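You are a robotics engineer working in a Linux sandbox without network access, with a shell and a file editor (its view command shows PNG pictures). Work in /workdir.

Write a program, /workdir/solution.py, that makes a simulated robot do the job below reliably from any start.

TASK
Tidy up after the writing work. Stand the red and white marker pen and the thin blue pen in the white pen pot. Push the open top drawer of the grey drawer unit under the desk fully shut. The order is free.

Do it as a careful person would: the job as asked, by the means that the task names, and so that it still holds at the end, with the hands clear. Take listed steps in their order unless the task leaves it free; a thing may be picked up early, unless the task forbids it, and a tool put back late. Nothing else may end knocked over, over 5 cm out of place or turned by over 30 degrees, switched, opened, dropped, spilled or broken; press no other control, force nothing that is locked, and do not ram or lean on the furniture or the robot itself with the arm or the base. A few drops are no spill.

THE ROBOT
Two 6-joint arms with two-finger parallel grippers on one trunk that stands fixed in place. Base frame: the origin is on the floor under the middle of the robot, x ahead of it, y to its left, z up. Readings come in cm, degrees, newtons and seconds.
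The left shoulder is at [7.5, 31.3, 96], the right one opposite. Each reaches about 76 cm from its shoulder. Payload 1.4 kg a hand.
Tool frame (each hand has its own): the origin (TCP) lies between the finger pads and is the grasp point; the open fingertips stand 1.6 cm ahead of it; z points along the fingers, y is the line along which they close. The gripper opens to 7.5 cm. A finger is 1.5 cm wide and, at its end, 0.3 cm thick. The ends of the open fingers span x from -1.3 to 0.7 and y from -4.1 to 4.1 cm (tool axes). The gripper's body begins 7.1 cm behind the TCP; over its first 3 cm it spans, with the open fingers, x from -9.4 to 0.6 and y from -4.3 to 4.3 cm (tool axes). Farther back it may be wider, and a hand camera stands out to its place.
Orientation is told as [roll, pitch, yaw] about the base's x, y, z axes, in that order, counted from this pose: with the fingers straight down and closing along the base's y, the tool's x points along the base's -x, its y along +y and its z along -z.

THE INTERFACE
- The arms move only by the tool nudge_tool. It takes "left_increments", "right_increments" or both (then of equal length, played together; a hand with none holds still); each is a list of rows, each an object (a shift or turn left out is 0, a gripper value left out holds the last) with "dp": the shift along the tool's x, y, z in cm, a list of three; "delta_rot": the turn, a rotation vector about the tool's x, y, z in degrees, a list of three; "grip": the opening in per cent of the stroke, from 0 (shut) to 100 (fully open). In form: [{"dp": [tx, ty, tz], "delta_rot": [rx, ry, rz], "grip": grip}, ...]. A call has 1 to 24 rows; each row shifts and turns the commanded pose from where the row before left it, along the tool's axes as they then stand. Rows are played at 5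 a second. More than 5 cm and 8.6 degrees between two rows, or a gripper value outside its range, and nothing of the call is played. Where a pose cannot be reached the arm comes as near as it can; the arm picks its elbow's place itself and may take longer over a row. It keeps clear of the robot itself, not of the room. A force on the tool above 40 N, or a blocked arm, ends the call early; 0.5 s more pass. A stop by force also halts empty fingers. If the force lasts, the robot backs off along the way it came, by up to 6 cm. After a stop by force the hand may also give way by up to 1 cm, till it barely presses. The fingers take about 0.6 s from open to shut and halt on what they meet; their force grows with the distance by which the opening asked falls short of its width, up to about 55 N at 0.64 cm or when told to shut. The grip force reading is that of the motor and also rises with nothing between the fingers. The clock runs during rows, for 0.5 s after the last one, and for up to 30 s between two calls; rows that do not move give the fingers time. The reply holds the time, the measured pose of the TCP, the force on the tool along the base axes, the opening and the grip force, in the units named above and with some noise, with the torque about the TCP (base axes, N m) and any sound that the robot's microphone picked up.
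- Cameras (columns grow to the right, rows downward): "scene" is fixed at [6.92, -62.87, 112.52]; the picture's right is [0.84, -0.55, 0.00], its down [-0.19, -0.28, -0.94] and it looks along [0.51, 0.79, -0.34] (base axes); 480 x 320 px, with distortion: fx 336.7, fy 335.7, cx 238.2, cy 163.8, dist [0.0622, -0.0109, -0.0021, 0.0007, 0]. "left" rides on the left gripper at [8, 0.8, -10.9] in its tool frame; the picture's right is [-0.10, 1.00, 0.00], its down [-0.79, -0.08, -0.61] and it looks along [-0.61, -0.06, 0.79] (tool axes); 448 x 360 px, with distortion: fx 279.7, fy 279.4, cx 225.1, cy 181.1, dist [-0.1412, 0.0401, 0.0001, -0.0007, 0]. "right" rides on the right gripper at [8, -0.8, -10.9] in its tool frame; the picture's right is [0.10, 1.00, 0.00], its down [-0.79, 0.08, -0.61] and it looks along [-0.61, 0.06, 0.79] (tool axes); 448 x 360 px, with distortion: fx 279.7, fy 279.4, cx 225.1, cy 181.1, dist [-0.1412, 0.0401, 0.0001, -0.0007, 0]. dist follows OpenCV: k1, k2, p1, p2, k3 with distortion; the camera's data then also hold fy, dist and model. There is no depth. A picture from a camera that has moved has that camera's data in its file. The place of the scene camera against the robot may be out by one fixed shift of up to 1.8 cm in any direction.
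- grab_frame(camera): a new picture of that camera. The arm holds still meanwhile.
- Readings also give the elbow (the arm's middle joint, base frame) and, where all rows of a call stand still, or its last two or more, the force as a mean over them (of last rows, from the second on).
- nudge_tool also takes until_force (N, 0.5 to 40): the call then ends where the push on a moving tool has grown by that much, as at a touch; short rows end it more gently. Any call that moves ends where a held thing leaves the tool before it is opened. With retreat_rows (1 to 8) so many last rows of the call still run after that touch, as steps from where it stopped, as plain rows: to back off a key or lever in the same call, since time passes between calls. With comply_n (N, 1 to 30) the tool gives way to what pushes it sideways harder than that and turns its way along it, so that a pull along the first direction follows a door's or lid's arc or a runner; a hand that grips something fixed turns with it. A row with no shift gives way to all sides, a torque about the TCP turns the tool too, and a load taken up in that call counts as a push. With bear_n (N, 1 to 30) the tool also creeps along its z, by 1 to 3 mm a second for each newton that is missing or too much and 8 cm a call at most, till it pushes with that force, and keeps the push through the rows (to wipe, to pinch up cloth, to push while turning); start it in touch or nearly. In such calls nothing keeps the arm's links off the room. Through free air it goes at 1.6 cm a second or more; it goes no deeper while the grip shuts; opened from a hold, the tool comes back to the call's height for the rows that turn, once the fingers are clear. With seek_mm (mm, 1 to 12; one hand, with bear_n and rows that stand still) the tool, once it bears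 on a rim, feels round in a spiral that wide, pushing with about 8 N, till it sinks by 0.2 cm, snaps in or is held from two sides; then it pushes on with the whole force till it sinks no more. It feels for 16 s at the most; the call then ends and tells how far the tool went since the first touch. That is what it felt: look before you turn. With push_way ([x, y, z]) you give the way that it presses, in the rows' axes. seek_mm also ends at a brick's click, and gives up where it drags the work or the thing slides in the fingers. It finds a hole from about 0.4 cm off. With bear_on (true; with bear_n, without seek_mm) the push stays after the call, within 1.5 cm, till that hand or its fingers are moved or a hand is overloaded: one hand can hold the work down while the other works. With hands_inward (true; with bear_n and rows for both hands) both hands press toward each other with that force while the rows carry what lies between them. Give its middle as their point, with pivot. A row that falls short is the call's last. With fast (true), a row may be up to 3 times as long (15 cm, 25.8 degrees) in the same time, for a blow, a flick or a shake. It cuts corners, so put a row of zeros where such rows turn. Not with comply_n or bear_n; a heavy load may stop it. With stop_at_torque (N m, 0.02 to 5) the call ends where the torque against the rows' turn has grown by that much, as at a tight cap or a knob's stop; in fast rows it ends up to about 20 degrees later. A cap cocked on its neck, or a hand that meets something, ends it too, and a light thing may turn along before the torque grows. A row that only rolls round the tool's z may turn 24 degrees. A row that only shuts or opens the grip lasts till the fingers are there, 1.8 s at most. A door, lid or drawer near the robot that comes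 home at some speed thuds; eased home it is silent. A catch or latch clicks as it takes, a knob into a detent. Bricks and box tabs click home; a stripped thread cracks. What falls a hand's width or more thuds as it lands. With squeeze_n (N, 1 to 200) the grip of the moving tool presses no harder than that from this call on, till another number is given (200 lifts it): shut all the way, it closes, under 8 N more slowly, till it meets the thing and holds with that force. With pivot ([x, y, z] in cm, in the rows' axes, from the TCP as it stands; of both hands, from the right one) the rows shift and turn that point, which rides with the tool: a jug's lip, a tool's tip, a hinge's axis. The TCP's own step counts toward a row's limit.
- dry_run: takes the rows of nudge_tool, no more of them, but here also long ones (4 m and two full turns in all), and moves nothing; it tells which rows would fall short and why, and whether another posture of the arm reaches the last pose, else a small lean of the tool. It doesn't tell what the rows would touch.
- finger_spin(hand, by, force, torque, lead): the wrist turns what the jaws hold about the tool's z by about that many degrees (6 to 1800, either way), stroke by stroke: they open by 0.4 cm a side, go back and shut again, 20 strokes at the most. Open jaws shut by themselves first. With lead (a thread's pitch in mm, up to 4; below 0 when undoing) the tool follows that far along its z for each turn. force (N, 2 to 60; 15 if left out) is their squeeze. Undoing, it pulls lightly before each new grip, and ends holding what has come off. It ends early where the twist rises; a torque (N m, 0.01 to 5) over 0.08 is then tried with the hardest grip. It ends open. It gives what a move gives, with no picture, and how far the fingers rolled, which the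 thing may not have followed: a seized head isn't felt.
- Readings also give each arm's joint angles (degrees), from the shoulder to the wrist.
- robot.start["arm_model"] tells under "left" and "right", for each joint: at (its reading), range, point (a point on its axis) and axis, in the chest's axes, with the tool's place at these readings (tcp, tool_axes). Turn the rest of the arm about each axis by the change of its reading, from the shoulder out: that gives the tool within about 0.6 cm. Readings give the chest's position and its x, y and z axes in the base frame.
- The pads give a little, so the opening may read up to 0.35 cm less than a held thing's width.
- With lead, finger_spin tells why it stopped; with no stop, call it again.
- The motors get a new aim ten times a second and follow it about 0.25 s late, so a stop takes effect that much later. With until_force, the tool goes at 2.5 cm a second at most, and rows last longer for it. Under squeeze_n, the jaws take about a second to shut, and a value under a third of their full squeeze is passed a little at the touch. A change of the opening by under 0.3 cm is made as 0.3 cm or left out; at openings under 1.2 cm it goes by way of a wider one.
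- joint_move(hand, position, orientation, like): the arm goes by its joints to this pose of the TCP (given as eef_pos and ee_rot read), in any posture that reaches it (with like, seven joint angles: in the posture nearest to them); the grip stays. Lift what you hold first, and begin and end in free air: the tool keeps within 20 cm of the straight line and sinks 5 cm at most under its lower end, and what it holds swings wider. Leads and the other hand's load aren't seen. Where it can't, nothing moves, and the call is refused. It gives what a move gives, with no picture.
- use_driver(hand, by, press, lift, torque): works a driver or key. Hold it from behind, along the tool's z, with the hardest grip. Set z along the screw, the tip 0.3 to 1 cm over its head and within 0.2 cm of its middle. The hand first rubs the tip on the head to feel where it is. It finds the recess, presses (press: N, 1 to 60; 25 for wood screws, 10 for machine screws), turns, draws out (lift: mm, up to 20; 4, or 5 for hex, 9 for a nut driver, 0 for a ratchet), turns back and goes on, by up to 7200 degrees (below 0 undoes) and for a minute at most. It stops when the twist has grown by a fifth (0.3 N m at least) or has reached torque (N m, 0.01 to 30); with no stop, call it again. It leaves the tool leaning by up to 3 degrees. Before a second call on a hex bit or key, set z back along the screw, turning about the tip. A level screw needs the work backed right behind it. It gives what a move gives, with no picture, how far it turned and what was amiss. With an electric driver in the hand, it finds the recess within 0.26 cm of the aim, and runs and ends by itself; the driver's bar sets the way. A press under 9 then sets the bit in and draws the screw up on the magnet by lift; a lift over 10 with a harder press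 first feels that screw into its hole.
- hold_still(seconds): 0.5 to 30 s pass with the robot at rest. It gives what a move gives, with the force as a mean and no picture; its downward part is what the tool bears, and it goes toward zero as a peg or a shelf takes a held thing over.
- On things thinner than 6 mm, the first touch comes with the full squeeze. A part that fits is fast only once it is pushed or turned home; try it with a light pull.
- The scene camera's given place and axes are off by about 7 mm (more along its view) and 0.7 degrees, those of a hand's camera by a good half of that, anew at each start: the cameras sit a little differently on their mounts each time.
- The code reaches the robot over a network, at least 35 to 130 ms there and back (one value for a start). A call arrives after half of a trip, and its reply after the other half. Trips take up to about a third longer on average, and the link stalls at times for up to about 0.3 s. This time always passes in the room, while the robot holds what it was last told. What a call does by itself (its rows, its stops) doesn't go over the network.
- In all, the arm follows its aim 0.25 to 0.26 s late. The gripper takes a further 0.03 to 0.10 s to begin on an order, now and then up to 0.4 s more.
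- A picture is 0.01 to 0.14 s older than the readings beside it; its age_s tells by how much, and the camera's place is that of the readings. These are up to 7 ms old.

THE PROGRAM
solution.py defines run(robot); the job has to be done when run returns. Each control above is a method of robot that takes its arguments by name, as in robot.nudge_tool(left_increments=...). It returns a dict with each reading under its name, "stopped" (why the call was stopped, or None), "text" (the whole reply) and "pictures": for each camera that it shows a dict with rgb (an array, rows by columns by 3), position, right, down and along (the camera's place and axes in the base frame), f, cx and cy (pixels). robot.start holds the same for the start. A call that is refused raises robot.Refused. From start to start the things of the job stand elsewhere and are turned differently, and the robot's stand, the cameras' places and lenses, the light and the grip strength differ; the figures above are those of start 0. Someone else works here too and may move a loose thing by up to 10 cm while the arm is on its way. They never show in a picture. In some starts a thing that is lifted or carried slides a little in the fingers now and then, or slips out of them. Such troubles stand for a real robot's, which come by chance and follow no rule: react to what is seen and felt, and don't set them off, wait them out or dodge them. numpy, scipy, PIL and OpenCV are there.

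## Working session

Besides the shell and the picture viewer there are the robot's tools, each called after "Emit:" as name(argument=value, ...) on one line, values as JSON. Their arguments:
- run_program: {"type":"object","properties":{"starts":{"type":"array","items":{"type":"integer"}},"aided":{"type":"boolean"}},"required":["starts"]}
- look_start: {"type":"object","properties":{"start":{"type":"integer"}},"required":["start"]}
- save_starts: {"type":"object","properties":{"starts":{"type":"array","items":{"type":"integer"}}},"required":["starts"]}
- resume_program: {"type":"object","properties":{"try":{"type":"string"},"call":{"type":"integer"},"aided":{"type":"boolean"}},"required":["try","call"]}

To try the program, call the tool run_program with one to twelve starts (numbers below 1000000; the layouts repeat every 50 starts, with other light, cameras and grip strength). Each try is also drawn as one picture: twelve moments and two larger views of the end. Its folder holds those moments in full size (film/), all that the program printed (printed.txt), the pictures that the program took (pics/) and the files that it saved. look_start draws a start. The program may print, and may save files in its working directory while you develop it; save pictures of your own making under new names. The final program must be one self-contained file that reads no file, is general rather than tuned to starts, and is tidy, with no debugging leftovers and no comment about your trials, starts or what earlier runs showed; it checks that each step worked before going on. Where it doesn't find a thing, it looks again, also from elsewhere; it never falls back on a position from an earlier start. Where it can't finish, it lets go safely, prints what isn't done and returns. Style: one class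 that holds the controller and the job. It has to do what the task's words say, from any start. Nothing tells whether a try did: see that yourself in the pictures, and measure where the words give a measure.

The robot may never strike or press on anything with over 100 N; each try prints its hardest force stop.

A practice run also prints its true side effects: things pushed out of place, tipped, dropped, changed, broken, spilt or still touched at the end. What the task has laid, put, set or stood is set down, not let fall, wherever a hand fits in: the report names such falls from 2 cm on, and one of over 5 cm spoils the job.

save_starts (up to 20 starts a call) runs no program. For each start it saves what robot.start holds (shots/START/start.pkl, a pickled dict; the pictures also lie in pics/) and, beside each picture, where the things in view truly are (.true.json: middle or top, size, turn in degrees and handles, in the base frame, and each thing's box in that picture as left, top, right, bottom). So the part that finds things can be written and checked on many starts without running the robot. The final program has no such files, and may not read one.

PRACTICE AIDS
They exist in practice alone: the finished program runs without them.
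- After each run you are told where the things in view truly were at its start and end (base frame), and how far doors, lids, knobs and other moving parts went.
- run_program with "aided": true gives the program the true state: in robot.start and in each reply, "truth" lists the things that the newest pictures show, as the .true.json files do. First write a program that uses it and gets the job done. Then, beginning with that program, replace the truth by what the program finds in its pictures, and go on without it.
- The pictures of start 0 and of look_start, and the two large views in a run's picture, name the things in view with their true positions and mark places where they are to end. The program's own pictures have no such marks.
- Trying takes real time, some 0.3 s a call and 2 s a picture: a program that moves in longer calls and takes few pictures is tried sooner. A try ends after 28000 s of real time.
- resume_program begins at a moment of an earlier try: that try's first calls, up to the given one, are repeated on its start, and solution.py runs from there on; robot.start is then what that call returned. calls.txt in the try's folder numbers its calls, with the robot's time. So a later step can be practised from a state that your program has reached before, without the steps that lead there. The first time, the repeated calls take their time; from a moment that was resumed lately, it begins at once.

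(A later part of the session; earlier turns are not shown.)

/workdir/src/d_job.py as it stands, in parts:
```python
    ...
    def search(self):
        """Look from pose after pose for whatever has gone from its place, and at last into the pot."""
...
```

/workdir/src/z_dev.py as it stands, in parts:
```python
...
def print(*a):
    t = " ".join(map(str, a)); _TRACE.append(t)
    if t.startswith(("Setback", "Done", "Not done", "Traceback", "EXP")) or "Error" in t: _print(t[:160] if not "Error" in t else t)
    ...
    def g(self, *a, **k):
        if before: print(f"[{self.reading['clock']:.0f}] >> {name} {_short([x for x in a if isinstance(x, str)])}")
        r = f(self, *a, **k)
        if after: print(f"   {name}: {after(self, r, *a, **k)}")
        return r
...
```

Emit:
run_program(starts=[18,20,25,26,27,28,30,31,32,33,34,35], aided=true)

```text
start 18: the program ran to its end; ended at 324 s after 149 calls; force stops 0; side effects: none; picture: runs/019_start18/film.png
truly, at the start (base frame, cm): marker pen middle [56.6, 28.8, 76.9], turned -128.0 degrees; pen pot middle [65.5, 13.8, 80.9], turned -82.0 degrees; pen middle [60.9, 2.4, 76.5], turned -169.0 degrees; top drawer unit drawer middle [51.3, 4.0, 50.3], slid to 28.0 (shut 0.0, open 45.5); bench video light middle [36.0, -59.6, 99.7], turned -36.0 degrees; memory stick cap middle [73.9, 25.3, 76.5], turned -85.0 degrees; memory stick cap middle [73.9, 20.8, 76.5], turned -85.0 degrees; memory stick middle [76.2, 25.5, 76.5], turned -85.0 degrees; memory stick middle [76.2, 21.0, 76.5], turned -85.0 degrees; mug middle [78.0, 10.0, 80.7], turned -70.0 degrees; water bottle middle [81.0, -17.0, 86.6], turned -90.0 degrees; cd case middle [82.0, 37.0, 76.5], turned -91.0 degrees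; lid middle [81.0, -17.0, 97.0], turned -90.0 degrees
truly, at the end (base frame, cm): marker pen middle [67.5, 14.3, 83.1], turned -179.0 degrees; pen pot middle [65.6, 13.8, 80.9], turned -82.0 degrees; pen middle [65.5, 14.8, 82.3], turned -145.0 degrees; top drawer unit drawer middle [79.3, 4.0, 50.3], slid to -0.0 (shut 0.0, open 45.5); memory stick cap middle [73.9, 25.3, 76.5], turned -85.0 degrees
truly, parts that move: top drawer unit drawer slides from 0 (shut) to 455 (open) mm: 280 at the start, -0 to 280 on the way, -0 at the end; cd case lid turns from 0 (shut) to 175 (open) degrees: -0 at the start, -0 to -0 on the way, -0 at the end; cd case lid turns from 0 (shut) to 175 (open) degrees: -0 at the start, -0 to -0 on the way, -0 at the end; cd case lid turns from 0 (shut) to 175 (open) degrees: -0 at the start, -0 to -0 on the way, -0 at the end; cd stop button slides from 0 (shut) to 2 (open) mm: -0 at the start, -0 to -0 on the way, -0 at the end; cd play button slides from 0 (shut) to 2 (open) mm: -0 at the start, -0 to -0 on the way, -0 at the end; cd case lid turns from 0 (shut) to 175 (open) degrees: -0 at the start, -0 to -0 on the way, -0 at the end
Setback: the blue pen has left the fingers.
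Done: both pens stand in the pot, the drawer is shut.

start 20: the program ran to its end; ended at 337 s after 171 calls; force stops 1, the hardest at 40 N; side effects: none; picture: runs/019_start20/film.png
truly, at the start (base frame, cm): marker pen middle [60.4, 32.2, 76.9], turned 19.0 degrees; pen pot middle [57.3, 8.1, 80.9], turned 66.0 degrees; pen middle [58.1, -5.4, 76.5], turned 54.0 degrees; top drawer unit drawer middle [51.3, 4.0, 50.3], slid to 28.0 (shut 0.0, open 45.5); bench video light middle [36.0, -59.6, 99.7], turned -36.0 degrees; water bottle middle [81.0, -17.0, 86.6], turned -90.0 degrees; lid middle [81.0, -17.0, 97.0], turned -90.0 degrees
truly, at the end (base frame, cm): marker pen middle [57.9, 8.5, 82.5], turned 9.0 degrees; pen pot middle [57.3, 8.1, 80.9], turned 66.0 degrees; pen middle [56.5, 6.9, 82.4], turned -14.0 degrees; top drawer unit drawer middle [79.3, 4.0, 50.3], slid to -0.0 (shut 0.0, open 45.5); memory stick cap middle [73.9, 25.3, 76.5], turned -85.0 degrees; memory stick cap middle [73.9, 20.8, 76.5], turned -85.0 degrees
truly, parts that move: top drawer unit drawer slides from 0 (shut) to 455 (open) mm: 280 at the start, -0 to 280 on the way, -0 at the end; middle drawer unit drawer slides from 0 (shut) to 455 (open) mm: 0 at the start, 0 to 0 on the way, 0 at the end; cd case lid turns from 0 (shut) to 175 (open) degrees: -0 at the start, -0 to -0 on the way, -0 at the end; cd case lid turns from 0 (shut) to 175 (open) degrees: -0 at the start, -0 to -0 on the way, -0 at the end; cd case lid turns from 0 (shut) to 175 (open) degrees: -0 at the start, -0 to -0 on the way, -0 at the end; cd stop button slides from 0 (shut) to 2 (open) mm: -0 at the start, -0 to -0 on the way, -0 at the end
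Setback: the left arm was stopped: stopped in row 23 (left hand): the force on the tool passed its limit at 40 N (the readings are from after the stop); the com
Setback: the marker has left the fingers.
Setback: the marker is no longer between the fingers.
Done: both pens stand in the pot, the drawer is shut.

start 25: the program ran to its end; ended at 315 s after 147 calls; force stops 0; side effects: none; picture: runs/019_start25/film.png
truly, at the start (base frame, cm): marker pen middle [61.8, 22.2, 76.9], turned 108.0 degrees; pen pot middle [64.1, 0.4, 80.9], turned -65.0 degrees; pen middle [56.9, -17.4, 76.5], turned 127.0 degrees; top drawer unit drawer middle [56.3, -1.0, 50.3], slid to 28.0 (shut 0.0, open 45.5); bench video light middle [41.0, -64.6, 99.7], turned -36.0 degrees; memory stick cap middle [78.9, 20.3, 76.5], turned -85.0 degrees; memory stick cap middle [78.9, 15.8, 76.5], turned -85.0 degrees; memory stick middle [81.2, 20.5, 76.5], turned -85.0 degrees
truly, at the end (base frame, cm): marker pen middle [66.1, 0.4, 83.1], turned -23.0 degrees; pen pot middle [64.1, 0.4, 80.9], turned -65.0 degrees; pen middle [64.1, 1.0, 82.4], turned 75.0 degrees; top drawer unit drawer middle [84.3, -1.0, 50.3], slid to -0.0 (shut 0.0, open 45.5); bench video light middle [41.0, -64.6, 99.7], turned -36.0 degrees
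truly, parts that move: top drawer unit drawer slides from 0 (shut) to 455 (open) mm: 280 at the start, -0 to 280 on the way, -0 at the end; middle drawer unit drawer slides from 0 (shut) to 455 (open) mm: 0 at the start, 0 to 0 on the way, 0 at the end; cd case lid turns from 0 (shut) to 175 (open) degrees: -0 at the start, -0 to -0 on the way, -0 at the end; cd case lid turns from 0 (shut) to 175 (open) degrees: -0 at the start, -0 to -0 on the way, -0 at the end; cd stop button slides from 0 (shut) to 2 (open) mm: -0 at the start, -0 to -0 on the way, -0 at the end; cd case lid turns from 0 (shut) to 175 (open) degrees: -0 at the start, -0 to -0 on the way, -0 at the end
Setback: the marker is no longer between the fingers.
Done: both pens stand in the pot, the drawer is shut.

start 26: the program ran to its end; ended at 297 s after 143 calls; force stops 0; side effects: none; picture: runs/019_start26/film.png
truly, at the start (base frame, cm): marker pen middle [54.2, 30.8, 76.9], turned -134.0 degrees; pen pot middle [65.8, 9.1, 80.9], turned 114.0 degrees; pen middle [55.7, -13.3, 76.5], turned 28.0 degrees; top drawer unit drawer middle [56.3, 4.0, 50.3], slid to 28.0 (shut 0.0, open 45.5); bench video light middle [41.0, -59.6, 99.7], turned -36.0 degrees
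truly, at the end (base frame, cm): marker pen middle [64.6, 10.0, 82.8], turned -36.0 degrees; pen pot middle [65.8, 9.1, 80.9], turned 115.0 degrees; pen middle [66.9, 8.6, 82.3], turned -142.0 degrees; top drawer unit drawer middle [84.3, 4.0, 50.3], slid to -0.0 (shut 0.0, open 45.5); bench video light middle [41.0, -59.6, 99.7], turned -36.0 degrees
truly, parts that move: top drawer unit drawer slides from 0 (shut) to 455 (open) mm: 280 at the start, -0 to 280 on the way, -0 at the end; cd case lid turns from 0 (shut) to 175 (open) degrees: -0 at the start, -0 to -0 on the way, -0 at the end; cd case lid turns from 0 (shut) to 175 (open) degrees: -0 at the start, -0 to -0 on the way, -0 at the end; cd case lid turns from 0 (shut) to 175 (open) degrees: -0 at the start, -0 to -0 on the way, -0 at the end; cd stop button slides from 0 (shut) to 2 (open) mm: -0 at the start, -0 to -0 on the way, -0 at the end
Done: both pens stand in the pot, the drawer is shut.

start 27: the program ran to its end; ended at 291 s after 151 calls; force stops 0; side effects: none; picture: runs/019_start27/film.png
truly, at the start (base frame, cm): marker pen middle [50.9, 29.0, 76.9], turned 137.0 degrees; pen pot middle [62.0, 7.6, 80.9], turned -135.0 degrees; pen middle [65.8, -13.6, 76.5], turned -11.0 degrees; top drawer unit drawer middle [51.3, -1.0, 50.3], slid to 28.0 (shut 0.0, open 45.5); bench video light middle [36.0, -64.6, 99.7], turned -36.0 degrees; memory stick cap middle [73.9, 20.3, 76.5], turned -85.0 degrees; memory stick cap middle [73.9, 15.8, 76.5], turned -85.0 degrees; memory stick middle [76.2, 20.5, 76.5], turned -85.0 degrees; memory stick middle [76.2, 16.0, 76.5], turned -85.0 degrees; water bottle middle [81.0, -22.0, 86.6], turned -90.0 degrees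; lid middle [81.0, -22.0, 97.0], turned -90.0 degrees; cd case middle [82.0, 32.0, 76.5], turned -91.0 degrees; cd case lid middle [82.7, 32.0, 76.9], turned to -0.0 degrees (shut 0.0, open 175.0)
truly, at the end (base frame, cm): marker pen middle [63.2, 7.1, 82.8], turned 118.0 degrees; pen pot middle [62.0, 7.6, 80.9], turned -135.0 degrees; pen middle [61.9, 8.4, 82.2], turned -131.0 degrees; top drawer unit drawer middle [79.3, -1.0, 50.3], slid to -0.0 (shut 0.0, open 45.5); memory stick cap middle [73.9, 20.3, 76.5], turned -85.0 degrees; lid middle [81.0, -22.0, 97.0], turned -90.0 degrees
truly, parts that move: top drawer unit drawer slides from 0 (shut) to 455 (open) mm: 280 at the start, -0 to 280 on the way, -0 at the end; cd case lid turns from 0 (shut) to 175 (open) degrees: -0 at the start, -0 to -0 on the way, -0 at the end; cd case lid turns from 0 (shut) to 175 (open) degrees: -0 at the start, -0 to -0 on the way, -0 at the end; cd case lid turns from 0 (shut) to 175 (open) degrees: -0 at the start, -0 to -0 on the way, -0 at the end; cd stop button slides from 0 (shut) to 2 (open) mm: -0 at the start, -0 to -0 on the way, -0 at the end
Done: both pens stand in the pot, the drawer is shut.

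start 28: the program ran to its end; ended at 280 s after 124 calls; force stops 0; side effects: none; picture: runs/019_start28/film.png
truly, at the start (base frame, cm): marker pen middle [50.9, 31.4, 76.9], turned -173.0 degrees; pen pot middle [65.0, 5.1, 80.9], turned -151.0 degrees; pen middle [54.0, -19.4, 76.5], turned -56.0 degrees; top drawer unit drawer middle [51.3, -1.0, 50.3], slid to 28.0 (shut 0.0, open 45.5); bench video light middle [36.0, -64.6, 99.7], turned -36.0 degrees; water bottle middle [81.0, -22.0, 86.6], turned -90.0 degrees; lid middle [81.0, -22.0, 97.0], turned -90.0 degrees
truly, at the end (base frame, cm): marker pen middle [66.7, 5.6, 83.0], turned 162.0 degrees; pen pot middle [65.0, 5.1, 80.9], turned -151.0 degrees; pen middle [64.7, 5.8, 82.2], turned -115.0 degrees; top drawer unit drawer middle [79.3, -1.0, 50.3], slid to -0.0 (shut 0.0, open 45.5); bench video light middle [36.0, -64.6, 99.7], turned -36.0 degrees; memory stick cap middle [73.9, 20.3, 76.5], turned -85.0 degrees; lid middle [81.0, -22.0, 97.0], turned -90.0 degrees
truly, parts that move: top drawer unit drawer slides from 0 (shut) to 455 (open) mm: 280 at the start, -0 to 280 on the way, -0 at the end; cd case lid turns from 0 (shut) to 175 (open) degrees: -0 at the start, -0 to -0 on the way, -0 at the end; cd case lid turns from 0 (shut) to 175 (open) degrees: -0 at the start, -0 to -0 on the way, -0 at the end; cd case lid turns from 0 (shut) to 175 (open) degrees: -0 at the start, -0 to -0 on the way, -0 at the end
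Done: both pens stand in the pot, the drawer is shut.

start 30: the program ran to its end; ended at 403 s after 195 calls; force stops 0; side effects: none; picture: runs/019_start30/film.png
truly, at the start (base frame, cm): marker pen middle [60.8, 20.8, 76.9], turned 20.0 degrees; pen pot middle [60.7, 6.8, 80.9], turned -57.0 degrees; pen middle [59.6, -7.7, 76.5], turned 4.0 degrees; top drawer unit drawer middle [56.3, 4.0, 50.3], slid to 28.0 (shut 0.0, open 45.5); bench video light middle [41.0, -59.6, 99.7], turned -36.0 degrees; memory stick cap middle [78.9, 25.3, 76.5], turned -85.0 degrees; memory stick cap middle [78.9, 20.8, 76.5], turned -85.0 degrees; memory stick middle [81.2, 25.5, 76.5], turned -85.0 degrees; memory stick middle [81.2, 21.0, 76.5], turned -85.0 degrees
truly, at the end (base frame, cm): marker pen middle [60.1, 8.7, 82.9], turned -80.0 degrees; pen pot middle [60.5, 7.1, 80.9], turned -59.0 degrees; pen middle [59.5, 6.7, 82.3], turned -45.0 degrees; top drawer unit drawer middle [84.3, 4.0, 50.3], slid to -0.0 (shut 0.0, open 45.5); bench video light middle [41.0, -59.6, 99.7], turned -36.0 degrees
truly, parts that move: top drawer unit drawer slides from 0 (shut) to 455 (open) mm: 280 at the start, -0 to 280 on the way, -0 at the end; middle drawer unit drawer slides from 0 (shut) to 455 (open) mm: 0 at the start, 0 to 0 on the way, 0 at the end; cd case lid turns from 0 (shut) to 175 (open) degrees: -0 at the start, -0 to -0 on the way, -0 at the end
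Setback: the drawer is out of reach.
Setback: the blue pen is no longer between the fingers.
Setback: the blue pen is no longer between the fingers.
Setback: the blue pen has left the fingers.
Done: both pens stand in the pot, the drawer is shut.

start 31: the program ran to its end; ended at 318 s after 159 calls; force stops 0; side effects: none; picture: runs/019_start31/film.png
truly, at the start (base frame, cm): marker pen middle [66.1, 13.8, 76.9], turned -88.0 degrees; pen pot middle [55.8, -1.7, 80.9], turned -38.0 degrees; pen middle [66.5, -15.8, 76.5], turned 91.0 degrees; top drawer unit drawer middle [51.3, -6.0, 50.3], slid to 28.0 (shut 0.0, open 45.5); memory stick cap middle [73.9, 15.3, 76.5], turned -85.0 degrees; bench video light middle [36.0, -69.6, 99.7], turned -36.0 degrees; memory stick cap middle [73.9, 10.8, 76.5], turned -85.0 degrees; memory stick middle [76.2, 15.5, 76.5], turned -85.0 degrees; water bottle middle [81.0, -27.0, 86.6], turned -90.0 degrees; lid middle [81.0, -27.0, 97.0], turned -90.0 degrees; memory stick middle [76.2, 11.0, 76.5], turned -85.0 degrees; cd case middle [82.0, 27.0, 76.5], turned -91.0 degrees; cd case middle [78.5, 48.0, 76.5], turned -87.0 degrees; music disc middle [82.5, 27.0, 76.5], turned -91.0 degrees; cd case lid middle [82.7, 27.0, 76.9], turned to -0.0 degrees (shut 0.0, open 175.0); cd case lid middle [79.2, 48.0, 76.9], turned to -0.0 degrees (shut 0.0, open 175.0)
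truly, at the end (base frame, cm): marker pen middle [57.3, -1.4, 83.0], turned -176.0 degrees; pen pot middle [55.8, -1.7, 80.9], turned -38.0 degrees; pen middle [55.0, -1.7, 82.3], turned -52.0 degrees; top drawer unit drawer middle [79.3, -6.0, 50.3], slid to -0.0 (shut 0.0, open 45.5); lid middle [81.0, -27.0, 97.0], turned -90.0 degrees
truly, parts that move: top drawer unit drawer slides from 0 (shut) to 455 (open) mm: 280 at the start, -0 to 280 on the way, -0 at the end; cd case lid turns from 0 (shut) to 175 (open) degrees: -0 at the start, -0 to -0 on the way, -0 at the end; cd case lid turns from 0 (shut) to 175 (open) degrees: -0 at the start, -0 to -0 on the way, -0 at the end; bottom drawer unit drawer slides from 0 (shut) to 455 (open) mm: 0 at the start, 0 to 0 on the way, 0 at the end; cd stop button slides from 0 (shut) to 2 (open) mm: -0 at the start, -0 to -0 on the way, -0 at the end; cd play button slides from 0 (shut) to 2 (open) mm: -0 at the start, -0 to -0 on the way, -0 at the end; cd case lid turns from 0 (shut) to 175 (open) degrees: -0 at the start, -0 to -0 on the way, -0 at the end
Setback: the blue pen has left the fingers.
Done: both pens stand in the pot, the drawer is shut.

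start 32: the program ran to its end; ended at 358 s after 156 calls; force stops 0; side effects: none; picture: runs/019_start32/film.png
truly, at the start (base frame, cm): marker pen middle [54.6, 23.1, 76.9], turned 91.0 degrees; pen pot middle [63.9, 3.1, 80.9], turned 141.0 degrees; pen middle [70.5, -11.9, 76.5], turned 116.0 degrees; top drawer unit drawer middle [56.3, -6.0, 50.3], slid to 28.0 (shut 0.0, open 45.5); bench video light middle [41.0, -69.6, 99.7], turned -36.0 degrees; memory stick cap middle [78.9, 15.3, 76.5], turned -85.0 degrees
truly, at the end (base frame, cm): marker pen middle [65.5, 4.0, 83.0], turned 175.0 degrees; pen pot middle [63.9, 3.1, 80.9], turned 141.0 degrees; pen middle [63.8, 4.1, 82.2], turned -136.0 degrees; top drawer unit drawer middle [84.3, -6.0, 50.3], slid to -0.0 (shut 0.0, open 45.5)
truly, parts that move: top drawer unit drawer slides from 0 (shut) to 455 (open) mm: 280 at the start, -0 to 280 on the way, -0 at the end; middle drawer unit drawer slides from 0 (shut) to 455 (open) mm: 0 at the start, 0 to 0 on the way, 0 at the end; cd case lid turns from 0 (shut) to 175 (open) degrees: -0 at the start, -0 to -0 on the way, -0 at the end; cd case lid turns from 0 (shut) to 175 (open) degrees: -0 at the start, -0 to -0 on the way, -0 at the end; cd case lid turns from 0 (shut) to 175 (open) degrees: -0 at the start, -0 to -0 on the way, -0 at the end
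Done: both pens stand in the pot, the drawer is shut.

start 33: the program ran to its end; ended at 275 s after 128 calls; force stops 0; side effects: none; picture: runs/019_start33/film.png
truly, at the start (base frame, cm): marker pen middle [62.9, 24.2, 76.9], turned 17.0 degrees; pen pot middle [62.4, 10.1, 80.9], turned -115.0 degrees; pen middle [56.7, -14.4, 76.5], turned -54.0 degrees; top drawer unit drawer middle [56.3, -1.0, 50.3], slid to 28.0 (shut 0.0, open 45.5); bench video light middle [41.0, -64.6, 99.7], turned -36.0 degrees; memory stick cap middle [78.9, 20.3, 76.5], turned -85.0 degrees; memory stick cap middle [78.9, 15.8, 76.5], turned -85.0 degrees; memory stick middle [81.2, 20.5, 76.5], turned -85.0 degrees
truly, at the end (base frame, cm): marker pen middle [63.0, 11.4, 82.9], turned -103.0 degrees; pen pot middle [62.5, 10.1, 80.9], turned -115.0 degrees; pen middle [61.3, 9.7, 82.4], turned 87.0 degrees; top drawer unit drawer middle [84.3, -1.0, 50.3], slid to -0.0 (shut 0.0, open 45.5); bench video light middle [41.0, -64.6, 99.7], turned -36.0 degrees
truly, parts that move: top drawer unit drawer slides from 0 (shut) to 455 (open) mm: 280 at the start, -0 to 280 on the way, -0 at the end; cd case lid turns from 0 (shut) to 175 (open) degrees: -0 at the start, -0 to -0 on the way, -0 at the end; cd case lid turns from 0 (shut) to 175 (open) degrees: -0 at the start, -0 to -0 on the way, -0 at the end; cd case lid turns from 0 (shut) to 175 (open) degrees: -0 at the start, -0 to -0 on the way, -0 at the end; cd stop button slides from 0 (shut) to 2 (open) mm: -0 at the start, -0 to -0 on the way, -0 at the end
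Done: both pens stand in the pot, the drawer is shut.

start 34: the program ran to its end; ended at 297 s after 145 calls; force stops 0; side effects: none; picture: runs/019_start34/film.png
truly, at the start (base frame, cm): marker pen middle [52.4, 22.9, 76.9], turned -28.0 degrees; pen pot middle [53.0, -4.2, 80.9], turned 158.0 degrees; pen middle [54.9, -27.3, 76.5], turned 82.0 degrees; top drawer unit drawer middle [51.3, -11.0, 50.3], slid to 28.0 (shut 0.0, open 45.5); memory stick cap middle [73.9, 10.3, 76.5], turned -85.0 degrees; water bottle middle [81.0, -32.0, 86.6], turned -90.0 degrees; cd case middle [78.5, 43.0, 76.5], turned -87.0 degrees; lid middle [81.0, -32.0, 97.0], turned -90.0 degrees; cd case lid middle [79.2, 43.0, 76.9], turned to -0.0 degrees (shut 0.0, open 175.0); memory stick middle [76.2, 10.5, 76.5], turned -85.0 degrees; memory stick cap middle [73.9, 5.8, 76.5], turned -85.0 degrees; eraser middle [58.2, -20.9, 49.6], turned -109.0 degrees; cd case middle [82.0, 22.0, 76.5], turned -91.0 degrees
truly, at the end (base frame, cm): marker pen middle [54.8, -3.7, 83.1], turned 4.0 degrees; pen pot middle [53.1, -4.3, 80.9], turned 158.0 degrees; pen middle [53.5, -4.7, 82.3], turned 160.0 degrees; top drawer unit drawer middle [79.3, -11.0, 50.3], slid to -0.0 (shut 0.0, open 45.5); lid middle [81.0, -32.0, 97.0], turned -90.0 degrees
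truly, parts that move: top drawer unit drawer slides from 0 (shut) to 455 (open) mm: 280 at the start, -0 to 280 on the way, -0 at the end; cd case lid turns from 0 (shut) to 175 (open) degrees: -0 at the start, -0 to -0 on the way, -0 at the end; cd case lid turns from 0 (shut) to 175 (open) degrees: -0 at the start, -0 to -0 on the way, -0 at the end; cd case lid turns from 0 (shut) to 175 (open) degrees: -0 at the start, -0 to -0 on the way, -0 at the end; cd stop button slides from 0 (shut) to 2 (open) mm: -0 at the start, -0 to -0 on the way, -0 at the end; cd play button slides from 0 (shut) to 2 (open) mm: -0 at the start, -0 to -0 on the way, -0 at the end
Setback: the blue pen is no longer between the fingers.
Done: both pens stand in the pot, the drawer is shut.

start 35: the program ran to its end; ended at 273 s after 128 calls; force stops 0; side effects: none; picture: runs/019_start35/film.png
truly, at the start (base frame, cm): marker pen middle [64.0, 14.2, 76.9], turned 93.0 degrees; pen pot middle [61.2, -9.7, 80.9], turned 59.0 degrees; pen middle [56.6, -20.2, 76.5], turned -6.0 degrees; top drawer unit drawer middle [51.3, -6.0, 50.3], slid to 28.0 (shut 0.0, open 45.5); memory stick cap middle [73.9, 15.3, 76.5], turned -85.0 degrees; water bottle middle [81.0, -27.0, 86.6], turned -90.0 degrees; memory stick cap middle [73.9, 10.8, 76.5], turned -85.0 degrees; bench video light middle [36.0, -69.6, 99.7], turned -36.0 degrees; memory stick middle [76.2, 15.5, 76.5], turned -85.0 degrees; lid middle [81.0, -27.0, 97.0], turned -90.0 degrees; memory stick middle [76.2, 11.0, 76.5], turned -85.0 degrees; cd case middle [82.0, 27.0, 76.5], turned -91.0 degrees; cd case middle [78.5, 48.0, 76.5], turned -87.0 degrees
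truly, at the end (base frame, cm): marker pen middle [60.2, -10.5, 83.2], turned -73.0 degrees; pen pot middle [61.2, -9.7, 80.9], turned 59.0 degrees; pen middle [60.5, -8.9, 82.3], turned 16.0 degrees; top drawer unit drawer middle [79.3, -6.0, 50.3], slid to -0.0 (shut 0.0, open 45.5); lid middle [81.0, -27.0, 97.0], turned -90.0 degrees
truly, parts that move: top drawer unit drawer slides from 0 (shut) to 455 (open) mm: 280 at the start, -0 to 280 on the way, -0 at the end; middle drawer unit drawer slides from 0 (shut) to 455 (open) mm: 0 at the start, 0 to 0 on the way, 0 at the end; cd case lid turns from 0 (shut) to 175 (open) degrees: -0 at the start, -0 to -0 on the way, -0 at the end; cd case lid turns from 0 (shut) to 175 (open) degrees: -0 at the start, -0 to -0 on the way, -0 at the end; cd stop button slides from 0 (shut) to 2 (open) mm: -0 at the start, -0 to -0 on the way, -0 at the end; cd case lid turns from 0 (shut) to 175 (open) degrees: -0 at the start, -0 to -0 on the way, -0 at the end
Setback: the blue pen is no longer between the fingers.
Done: both pens stand in the pot, the drawer is shut.
```

```bash
cd /workdir && grep -n "" runs/019_start20/trace.txt | cut -c1-300 | sed -n 5,75p
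```

```text
5:   survey: pot [56.8  7.8 76.1] TRUE [57.3, 8.1, 80.9] 66.0 edge 43.79999999999993 drawer [33.9  3.6 56.8] marker [60.  32.1 76.1 17.4] TRUE [60.4, 32.2, 76.9] 19.0 blue pen [57.6 -5.3 76.1 53.8] TRUE [58.1, -5.4, 76.5] 54.0
6:[43] >> shut_drawer ()
7:   send left 23 rows {} -> stopped in row 23 (left hand): the force on the tool passed its limit  tcp [28.6 21.5 53.5] off [0. 0. 0.] F [-1.0, 0.1, -0.5] gap 0.0 gf 0.1 joints [-39.6  79.9 127.2 -37.4  18.2  38.3]
8:Setback: the left arm was stopped: stopped in row 23 (left hand): the force on the tool passed its limit at 40 N (the readings are from after the stop); the commanded pose is now the measured one.
9:[65] >> shut_drawer ()
10:   settle: trim [ 0.7 -0.1 -1.9 -2.4 -0.5  0. ] tcp [ 31.  -14.2  51.5] off [-0.3 -0.3 -0.3] F [-3.9, -1.9, 1.9] gap 0.0 gf 39.4
11:   send right 45 rows {'until_force': 17} -> None tcp [ 57.2 -13.6  51.8] off [0.2 0.4 0.5] F [-4.5, 0.0, 5.2] gap 0.0 gf 39.5 joints [ 22.8 108.2  73.2 -61.3  -1.4 -99.6]
12:   send right 52 rows {'until_force': 12} -> stopped in row 4 (right hand): the force on the tool changed by as muc tcp [ 57.  -13.7  51.5] off [0. 0. 0.] F [0.5, 0.7, -0.2] gap 0.0 gf 39.4 joints [ 22.9 108.2  73.3 -60.9  -1.5 -99.6]
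13:   send right 51 rows {'until_force': 18} -> stopped in row 7 (right hand): the force on the tool changed by as muc tcp [ 57.1 -13.6  51.5] off [0. 0. 0.] F [0.4, 0.0, -3.2] gap 0.0 gf 39.6 joints [ 22.9 108.4  72.8 -60.8  -1.5 -99.6]
14:   anchor: right {'left'} tcp [ 41.2 -14.2  51.4] off [-0. -0. -0.] F [0.4, 0.0, 0.1] gap 0.0 gf 39.5
15:   look #12 right
16:   find_drawer: None
17:[111] >> pick_up (marker)
18:   plan_grip: (left,[-1. -1. 35.  0.  0.],0.64)
19:   anchor: left set() tcp [28.6 21.3 53.5] off [ 0. -0.  0.] F [0.7, 0.4, 0.9] gap 0.0 gf 0.1
20:   look #13 left
21:   look #14 right
22:       {place=[56.9  8.1 76.1] fit=0.95 worst=0.67 seen=1.00}
23:   track_pot: True [56.9  8.1 76.1] TRUE [57.3, 8.1, 80.9] 66.0
24:   find_lying: marker 1 {place=[59.3 32.3 76.1 19. ] fit=1.02 worst=0.75 seen=1.00}
25:   track_lying: [59.3 32.4 76.1 19. ] TRUE [60.4, 32.2, 76.9] 19.0
26:   settle: trim [ 0.1  0.6  0.3 -0.4 -0.  -0.1] tcp [54.4 30.6 80.6] off [ 0.  -0.   0.1] F [0.6, -0.3, 1.6] gap 4.7 gf 0.0
27:   look #15 left
28:       {place=[58.9 32.1 76.1 20. ] fit=0.98 worst=0.73 seen=1.00}
29:   still_lies: True [59.3 32.4 76.1 19. ] TRUE [60.4, 32.2, 76.9] 19.0
30:   touch_down: -0.38 tcp [54.4 30.6 77.5] off [ 0.1 -0.   0.4] F [-2.0, -0.6, 3.5] gap 4.7 gf 0.1
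31:   set_fingers: tcp [54.4 30.6 77.5] off [ 0.1 -0.   0.4] F [-1.9, -0.1, 3.5] gap 2.89 gf 0.0
32:   set_fingers: tcp [54.6 30.6 77.5] off [ 0.2 -0.   0.5] F [-1.7, -0.8, 3.6] gap 1.57 gf 20.7
33:   set_fingers: tcp [54.6 30.6 77.5] off [ 0.3 -0.   0.5] F [-1.2, -1.0, 4.0] gap 1.54 gf 54.4
34:[138] >> stand_in_pot ()
35:   insertion cost 2.2 short 0.0 up [-0.  0. 57.] joints [-40.9  53.8  45.4  68.   54.  105.7]
36:   send left 37 rows {} -> stopped in row 7 (left hand): the held thing left the tool; the comman tcp [55.6 27.8 86.2] off [0. 0. 0.] F [0.2, -0.6, 0.2] gap 0.0 gf 38.0 joints [-9.5 36.2 89.2 23.  20.   4.5]
37:Setback: the marker has left the fingers.
38:[146] >> search ()
39:   anchor: left set() tcp [55.5 27.9 93.1] off [-0.  0. -0.] F [3.6, -0.3, 1.0] gap 0.0 gf 37.2
40:   look #16 left
41:   look #17 left
42:   look #18 left
43:   look #19 left
44:   look #20 left
45:   find_lying: marker 5 {place=[58.5 29.9 76.1 12. ] fit=1.13 worst=0.76 seen=1.00}
46:[171] >> pick_up (marker)
47:   plan_grip: (left,[-1. -1. 35.  0.  0.],0.64)
48:   look #21 left
49:   look #22 right
50:       {place=[57.   8.  76.1] fit=0.95 worst=0.85 seen=1.00}
51:   track_pot: True [57.   8.  76.1] TRUE [57.3, 8.1, 80.9] 66.0
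52:   find_lying: marker 1 {place=[58.1 29.9 76.1 12.6] fit=1.02 worst=0.75 seen=1.00}
53:   track_lying: [58.1 29.9 76.1 12.5] TRUE [59.3, 30.0, 76.9] 13.0
54:   settle: trim [ 0.3  0.6  0.4 -0.5 -0.2  0.1] tcp [52.9 28.8 80.6] off [-0.1  0.1  0. ] F [-1.1, -0.1, 2.5] gap 4.67 gf 0.1
55:   look #23 left
56:       {place=[57.9 28.9 76.1 25.6] fit=0.12 worst=0.11 seen=1.00}
57:   still_lies: False [58.1 29.9 76.1 12.5] TRUE [55.9, 36.4, 76.8] 36.0
58:Setback: the marker is no longer between the fingers.
59:[189] >> pick_up (marker)
60:   plan_grip: (left,[-1. -1. 35.  0.  0.],0.64)
61:   look #24 left
62:   look #25 right
63:       {place=[57.   8.1 76.1] fit=0.96 worst=0.90 seen=1.00}
64:   track_pot: True [57.   8.1 76.1] TRUE [57.3, 8.1, 80.9] 66.0
65:   find_lying: marker 1 {place=[55.2 36.1 76.1 34.5] fit=1.00 worst=0.77 seen=1.00}
66:   track_lying: [55.2 36.1 76.1 34.5] TRUE [55.9, 36.4, 76.8] 36.0
67:[192] >> pick_up (marker)
68:   plan_grip: (left,[  1.    1.  -10.   10.8   0. ],0.73)
69:   look #26 left
70:   look #27 right
71:       {place=[57.   8.  76.1] fit=0.96 worst=0.87 seen=1.00}
72:   track_pot: True [57.   8.  76.1] TRUE [57.3, 8.1, 80.9] 66.0
73:   find_lying: marker 1 {place=[55.  36.3 76.1 34.5] fit=0.80 worst=0.61 seen=0.73}
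74:   track_lying: [55.1 36.3 76.1 34.8] TRUE [55.9, 36.4, 76.8] 36.0
75:   settle: trim [ 0.1  0.6  0.2 -0.2 -0.2 -0.3] tcp [58.  39.2 80.4] off [-0.1  0.  -0.3] F [-14.3, -3.6, 0.0] gap 4.67 gf 0.1
```

```bash
cd /workdir && for s in 18 30 31; do echo "== $s"; grep -B9 -A14 "left the fingers" runs/019_start$s/trace.txt | cut -c1-230; done
```

```text
== 18
       {place=[ 60.8   2.9  75.9 193. ] fit=0.79 worst=0.71 seen=1.00}
   still_lies: True [ 60.8   2.8  75.9 190.2] TRUE [60.9, 2.4, 76.5] -169.0
   touch_down: 0.10 tcp [55.9  2.  77.8] off [0.  0.  0.4] F [-2.0, 1.1, 4.0] gap 3.8 gf 0.3
   set_fingers: tcp [55.7  2.5 77.7] off [-0.1  0.5  0.4] F [0.9, -0.8, 4.2] gap 2.03 gf 0.8
   set_fingers: tcp [56.   2.3 77.7] off [0.1 0.3 0.4] F [-2.1, 1.5, 2.0] gap 0.81 gf 27.6
   set_fingers: tcp [56.   2.3 77.7] off [0.1 0.3 0.4] F [-1.3, 1.0, 2.7] gap 0.81 gf 27.5
[191] >> stand_in_pot ()
   insertion cost 2.4 short 0.0 up [ 0.  13.8 55.3] joints [-28.8  60.6  34.2  61.9  51.2 107.8]
   send left 61 rows {} -> stopped in row 6 (left hand): the held thing left the tool; the comman tcp [56.5  5.3 96.9] off [0. 0. 0.] F [0.1, 1.1, -0.1] gap 0.0 gf 38.7 joints [-25.9  48.6  41.7  58.5   9.9 -43.3]
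Setback: the blue pen has left the fingers.
[205] >> search ()
   anchor: left set() tcp [56.5  5.3 96.9] off [-0. -0.  0.] F [2.9, -1.8, 0.6] gap 0.0 gf 38.2
   look #24 left
   look #25 left
   look #26 left
   look #27 left
   look #28 left
   find_lying: blue pen 5 {place=[58.   5.1 75.9 62.4] fit=0.93 worst=0.73 seen=1.00}
[235] >> pick_up (blue pen)
   plan_grip: (left,[ -1.   1.   0. -12.   0.],1.85)
   look #29 left
   look #30 right
       {place=[65.2 13.8 75.9] fit=0.94 worst=0.84 seen=1.00}
   track_pot: True [65.2 13.8 75.9] TRUE [65.5, 13.8, 80.9] -82.0
== 30
       {place=[ 59.5 -10.5  76.   -2.8] fit=0.44 worst=0.48 seen=1.00}
   still_lies: True [ 58.9 -10.7  76.    0.2] TRUE [59.6, -7.7, 76.5] 4.0
   touch_down: 0.28 tcp [ 53.5 -10.6  78. ] off [0.  0.  0.4] F [-3.3, 1.7, 3.2] gap 3.8 gf 0.2
   set_fingers: tcp [ 53.5 -10.3  77.9] off [0.  0.3 0.3] F [-6.8, 5.8, 2.9] gap 2.02 gf 0.5
   set_fingers: tcp [ 53.6 -10.3  77.9] off [0.1 0.3 0.4] F [-6.9, 6.0, 2.3] gap 1.12 gf 20.7
   set_fingers: tcp [ 53.9 -10.6  77.9] off [0.4 0.  0.4] F [-4.8, 5.5, 1.6] gap 1.1 gf 51.7
[274] >> stand_in_pot ()
   insertion cost 3.1 short 0.0 up [-11.9   6.9  55.3] joints [-43.2  58.5  38.   61.4  52.7 101. ]
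   send left 41 rows {} -> stopped in row 5 (left hand): the held thing left the tool; the comman tcp [51.8 -9.4 89.8] off [0. 0. 0.] F [-4.4, 4.3, -0.2] gap 0.0 gf 38.9 joints [-45.3  56.4  47.   39.4  23.7 -26.9]
Setback: the blue pen has left the fingers.
[279] >> search ()
   anchor: left set() tcp [51.8 -9.4 89.8] off [0. 0. 0.] F [-2.8, 1.5, -1.4] gap 0.0 gf 38.7
   look #41 left
   look #42 left
   look #43 left
   look #44 left
   look #45 left
   find_lying: blue pen 5 {place=[ 55.4  -9.6  76.  354.9] fit=0.96 worst=0.75 seen=1.00}
[308] >> pick_up (blue pen)
   plan_grip: (left,[-1. -1. 25. -8.  0.],1.05)
   look #46 left
   look #47 right
       {place=[61.1  3.8 76. ] fit=0.86 worst=0.62 seen=1.00}
   track_pot: True [61.1  3.8 76. ] TRUE [60.7, 6.8, 80.9] -57.0
== 31
   look #25 right
       {place=[ 66.1 -14.7  75.4  92.1] fit=0.88 worst=0.71 seen=1.00}
   still_lies: True [ 66.  -14.5  75.4  92.8] TRUE [66.5, -15.8, 76.5] 91.0
   touch_down: 0.34 tcp [ 65.6 -19.   77.8] off [-0.2  0.1  0.4] F [-7.2, -0.7, 3.5] gap 4.13 gf 0.3
   set_fingers: tcp [ 65.8 -19.1  77.8] off [0.  0.  0.4] F [-1.1, 0.2, 2.4] gap 2.04 gf 0.1
   set_fingers: tcp [ 65.7 -19.   77.5] off [-0.1  0.1  0.1] F [-7.5, 1.0, 1.7] gap 1.44 gf 0.6
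   set_fingers: tcp [ 66.1 -18.9  77.4] off [0.4 0.2 1.3] F [2.1, 0.0, 3.8] gap 1.14 gf 23.6
   set_fingers: tcp [ 66.2 -18.9  77.4] off [0.4 0.2 1.3] F [10.0, -0.9, 3.3] gap 1.1 gf 58.4
   send right 6 rows {} -> stopped in row 6 (right hand): the held thing left the tool; the comma tcp [ 65.5 -19.3  81.4] off [0. 0. 0.] F [3.1, 1.0, 0.3] gap 0.0 gf 44.4 joints [ 1.4 73.8 32.9 55.8 18.  98.8]
Setback: the blue pen has left the fingers.
[207] >> search ()
   anchor: right set() tcp [ 63.7 -19.3  88.1] off [-0.   0.1 -0.1] F [12.0, -0.4, 0.5] gap 0.0 gf 44.4
   look #26 left
   look #27 left
   look #28 left
   look #29 left
   look #30 left
   find_lying: blue pen 5 {place=[ 66.7 -15.8  75.4  88.1] fit=0.80 worst=0.66 seen=1.00}
[236] >> pick_up (blue pen)
   plan_grip: (right,[ -1.  -1.  40. -12. -10.],4.32)
   look #31 right
   look #32 left
       {place=[55.2 -1.4 75.4] fit=0.91 worst=0.60 seen=1.00}
   track_pot: True [55.2 -1.4 75.4] TRUE [55.8, -1.7, 80.9] -38.0
```

```bash
cd /workdir && cat grips.py; cat > /tmp/g.py <<'EOF'
import glob,re,sys
rows=[]
for f in sorted(glob.glob('/workdir/runs/*/trace.txt')):
    run=f.split('/')[-2]
    if run[:3] not in sys.argv[1:]: continue
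    L=open(f).read().split('\n'); name=None
    for i,l in enumerate(L):
        m=re.search(r'>> pick_up \((.*)\)',l)
        if m: name=m.group(1); g=None; td=None
        m=re.search(r'plan_grip: \((\w+),\[(.*)\]',l)
        if m: g=(m.group(1)[0],*[round(float(x)) for x in m.group(2).split()])
        if 'touch_down' in l: td=l.split()[1]
        if 'set_fingers' in l and name and g and 'set_fingers' not in L[i+1] and float(l.split('gf ')[1])>10:
            gap=float(l.split('gap ')[1].split()[0]); gf=float(l.split('gf ')[1])
            out='ok'; sw=''
            for k in L[i+1:]:
                if 'left the fingers' in k: out='SLIP'; break
                if 'missed' in k: out='MISS'; break
                if 'measure_held' in k and not sw: sw=' '.join(k.split('dtip')[1].split('middle')[0].split())
                if '>> let_go' in k: break
                if '>> lay_down' in k: out='relay'
            rows.append((name,g[2],g[3],g[1],g[4],g[5],g[0],run,td,gap,gf,out,sw)); name=None
for r in sorted(rows): print(*r)
EOF
python3 /tmp/g.py 011 015 016 019 | awk '{print}' | grep -v "ok .* swing -\?[0-3]$" 
```

```text
import sys,re,glob
for f in sorted(sum([glob.glob(f'runs/{p}*/trace.txt') for p in sys.argv[2:]],[])):
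    L=open(f).read().split('\n'); cur=None
    for i,l in enumerate(L):
        m=re.search(r'>> pick_up \((.*)\)',l)
        if m: cur=m.group(1); g=None
        if 'plan_grip' in l: g=l.split('plan_grip: ')[1]
        if 'touch_down' in l: td=l.split()[1]
        if cur==sys.argv[1] and "set_fingers" in l and g and ("set_fingers" not in L[i+1]):
            rest=[]
            for k in L[i+1:]:
                if '>> pick_up' in k or '>> inspect' in k: break
                if 'Setback' in k: rest.append(k[9:50])
                if '>> lay_down' in k: rest.append('relay')
                if 'measure_held' in k: rest.append(k.split('middle')[0].split(':')[1])
            print(f.split('/')[1],g,'td',td,l[l.index('gap'):],rest); g=None
blue pen -1 25 -1 -8 0 l 019_start30 0.33 1.15 52.3 ok [0.7 0. 1.7] swing 7
blue pen -1 25 -1 0 0 r 016_start16 -0.14 1.07 49.1 relay 
blue pen -1 25 -1 0 0 r 016_start20 0.02 0.89 30.6 relay [6.8 0. 6.5] swing 48
blue pen -1 25 -1 4 0 r 019_start27 -0.12 1.12 56.1 relay 
blue pen -1 25 -1 12 0 r 011_start0 0.48 1.03 21.7 SLIP 
blue pen -1 25 1 -4 0 l 016_start18 0.15 0.81 31.3 relay [0.5 0. 0.7] swing 2
blue pen -1 25 1 -4 0 l 019_start18 0.10 0.81 27.5 SLIP 
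blue pen -1 25 1 0 0 r 011_start4 -0.31 0.79 38.5 relay 
blue pen -1 35 1 4 0 l 015_start5 -0.06 0.73 57.9 ok [1.1 0. 1. ] swing 5
blue pen -1 40 -1 -4 0 l 019_start30 0.28 1.1 51.7 SLIP 
blue pen -1 40 -1 -4 0 r 016_start15 0.14 1.09 51.4 relay 
blue pen 1 20 -1 -16 -10 r 019_start31 0.34 1.1 58.4 SLIP 
blue pen 1 30 -1 -12 0 r 011_start0 0.33 1.18 21.6 SLIP 
blue pen 1 30 -1 -8 -10 r 011_start0 0.30 1.18 22.1 SLIP 
marker -1 25 1 -11 0 l 016_start18 0.18 1.68 49.6 relay [1. 0. 0.4] swing 2
marker -1 35 -1 0 0 l 019_start20 -0.38 1.54 54.4 SLIP 
marker 1 -10 -1 -22 -10 l 016_start16 0.31 1.55 56.2 ok [0.5 0. 0.9] swing -4
marker 1 -10 -1 0 0 l 019_start26 -0.53 1.56 50.3 ok [-3.5 0. 11.3] swing -63
marker 1 0 -1 11 0 l 011_start2 0.52 1.59 21.6 relay [-5.2 0. 0.1] swing 2
```

```bash
cd /workdir && python3 /tmp/g.py 011 015 016 019 | python3 -c "
import sys,collections
c=collections.defaultdict(lambda:[0,0])
for l in sys.stdin:
    l=l.replace('blue pen','blue'); w=l.split(); k=(w[0],w[1],'hi' if int(w[2])>=25 else 'lo', 'end'+w[3]); c[k][0]+=1; c[k][1]+='SLIP' in l
for k in sorted(c): print(k,c[k])
"; for f in runs/01[1569]_*/trace.txt; do echo -n "$(echo $f | cut -d/ -f2) "; grep "survey" $f | sed 's/.*survey: pot \(\[[^]]*\]\) TRUE \(\[[^]]*\]\).*edge \([0-9.]\{4\}\)[0-9]* drawer \(\[[^]]*\]\).*/\1 \2 \3 \4/' | tr '\n' ' '; grep "until_force': 18" $f | tail -1 | sed 's/.*tcp \(\[[^]]*\]\).*/\1/'; done
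```

```text
('blue', '-1', 'hi', 'end-1') [15, 2]
('blue', '-1', 'hi', 'end1') [9, 1]
('blue', '1', 'hi', 'end-1') [2, 2]
('blue', '1', 'hi', 'end1') [1, 0]
('blue', '1', 'lo', 'end-1') [15, 1]
('blue', '1', 'lo', 'end1') [7, 0]
('marker', '-1', 'hi', 'end-1') [8, 1]
('marker', '-1', 'hi', 'end1') [1, 0]
('marker', '1', 'lo', 'end-1') [15, 0]
('marker', '1', 'lo', 'end1') [17, 0]
011_start0 [59.5  3.  75.7] [59.6, 2.6, 80.9] 44.1 [31.2 -0.7 57. ] 011_start1 [54.  -6.9 76.1] [53.2, -6.1, 80.9] 44.9 [32.  -1.6 57.4] 011_start2 [69.7  6.3 75.5] [70.2, 6.2, 80.9] 48.9 [35.7 -0.6 57.3] 011_start29 [44.9  7.3 75.9] [45.5, 8.2, 80.9] 38.1 [25.3 -6.7 56.3] 011_start3 [61.6  3.2 75.5] [61.7, 0.6, 80.9] 43.7 [32.3  0.  57.5] 011_start4 [64.7 13.1 76. ] [64.9, 13.9, 80.9] 44.1 [31.5  3.5 57.8] 015_start10 [56.3 -1.2 76. ] [55.6, -0.5, 80.9] 44.9 [31.9 -6.9 57.5] [ 58.  -22.1  52.8]
015_start11 [59.2  7.  75.3] [59.9, 7.5, 80.9] 38.3 [25.  -1.3 57.1] [51.4 14.2 53.1]
015_start12 [48.5 13.4 76. ] [48.9, 13.2, 80.9] 43.7 [30.7 -0.5 57.1] [ 57.  -16.   51.7]
015_start5 [51.7  9.1 75.7] [52.2, 8.0, 80.9] 43.5 [31.1 -0.1 57. ] [ 57.5 -15.7  51.8]
015_start6 [56.4  9.6 76.2] [56.6, 11.5, 80.9] 43.9 [31.4  2.7 57.6] [ 55.8 -11.4  53.2]
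015_start7 [56.9  4.2 75.4] [56.4, 5.2, 80.9] 44.9 [32.2 -1.3 57. ] [ 57.  -15.9  50.9]
015_start8 [62.  20.8 75.9] [62.1, 20.7, 80.9] 43.7 [30.9  3.8 57.4] [ 56.9 -11.5  52.6]
015_start9 [59.2  7.7 76. ] [59.0, 8.4, 80.9] 44.5 [31.7 -1.5 57.6] [ 57.4 -14.5  53.2]
016_start13 [48.3  7.1 76.1] [48.9, 7.1, 80.9] 43.3 [30.2 -0.7 57.6] [ 56.4 -14.2  53.1]
016_start14 [47.5  9.6 76.2] [48.4, 8.9, 80.9] 42.9 [30.4 -6.1 57.4] [ 58.3 -21.6  53.9]
016_start15 [69.5  6.  76.2] [69.2, 6.1, 80.9] 49.5 [36.3  3.7 58.6] [63.2 15.9 53.6]
016_start16 [69.7  4.  76. ] [70.7, 5.3, 80.9] 48.1 [35.1 -1.5 57.5] [ 61.2 -17.3  52.8]
016_start17 [58.7 16.8 75.9] [59.2, 15.9, 80.9] 43.9 [30.7  4.9 57.7] [ 57.3 -11.4  53.7]
016_start18 [65.  14.5 76.1] [65.5, 13.8, 80.9] 43.9 [30.9  4.1 57.8] [ 57.6 -12.8  53.4]
016_start19 [54.4  3.2 75.7] [54.8, 2.6, 80.9] 43.7 [30.6 -1.1 57.4] [ 57.5 -16.   52.9]
016_start20 [56.7  8.  76.1] [57.3, 8.1, 80.9] 43.5 [30.6  3.9 57.8] [ 57.1 -11.9  53.6]
016_start21 [60.5  8.8 76.1] [60.7, 8.3, 80.9] 44.3 [31.2 -0.8 57.9] [ 57.5 -13.1  52.8]
016_start22 [56.5  7.7 75.7] [56.7, 7.2, 80.9] 43.9 [30.5  4.  57.7] [56.7 18.1 52.7]
016_start23 [51.8  5.8 75.5] [52.2, 5.4, 80.9] 43.7 [30.2  4.4 57.4] [56.6 18.7 52.1]
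016_start24 [51.1  7.5 76.2] [51.5, 7.3, 80.9] 43.9 [30.8  4.2 57.7] [ 57.2 -13.5  52.3]
019_start18 [64.8 14.3 75.9] [65.5, 13.8, 80.9] 43.9 [30.8  4.  57.7] [56.4 20.5 49.8]
019_start20 [56.8  7.8 76.1] [57.3, 8.1, 80.9] 43.7 [33.9  3.6 56.8] [ 57.1 -13.6  51.5]
019_start25 [63.2  0.4 75.3] [64.1, 0.4, 80.9] 48.5 [35.3 -0.8 56.8] [ 61.7 -16.3  49.9]
019_start26 [65.2 11.4 76.4] [65.8, 9.1, 80.9] 48.7 [36.3  5.3 57.6] [61.4 21.6 50.5]
019_start27 [62.1  6.8 76.5] [62.0, 7.6, 80.9] 44.7 [31.5 -1.  57.5] [ 57.9 -17.8  49.8]
019_start28 [64.4  4.7 76. ] [65.0, 5.1, 80.9] 44.1 [31.  -1.1 57.6] [57.6 14.9 49.9]
019_start30 [60.1  4.  76. ] [60.7, 6.8, 80.9] 48.5 [36.6  2.2 57.6] [62.6 17.7 51.7]
019_start31 [55.1 -1.2 75.4] [55.8, -1.7, 80.9] 43.3 [30.2 -5.6 56.8] [ 56.8 -19.   48.5]
019_start32 [63.7  2.3 76.7] [63.9, 3.1, 80.9] 49.1 [36.3 -6.3 57.7] [ 61.9 -22.2  51.9]
019_start33 [61.3 11.6 75.8] [62.4, 10.1, 80.9] 48.1 [35.2  0.1 57.1] [ 62.2 -16.   50.7]
019_start34 [53.2 -3.5 76.7] [53.0, -4.2, 80.9] 44.3 [ 31.7 -10.8  58.2] [ 58.8 -23.3  50.3]
019_start35 [ 60.6 -11.6  76.3] [61.2, -9.7, 80.9] 44.3 [31.5 -7.3 57.2] [ 56.2 -22.2  49.6]
```

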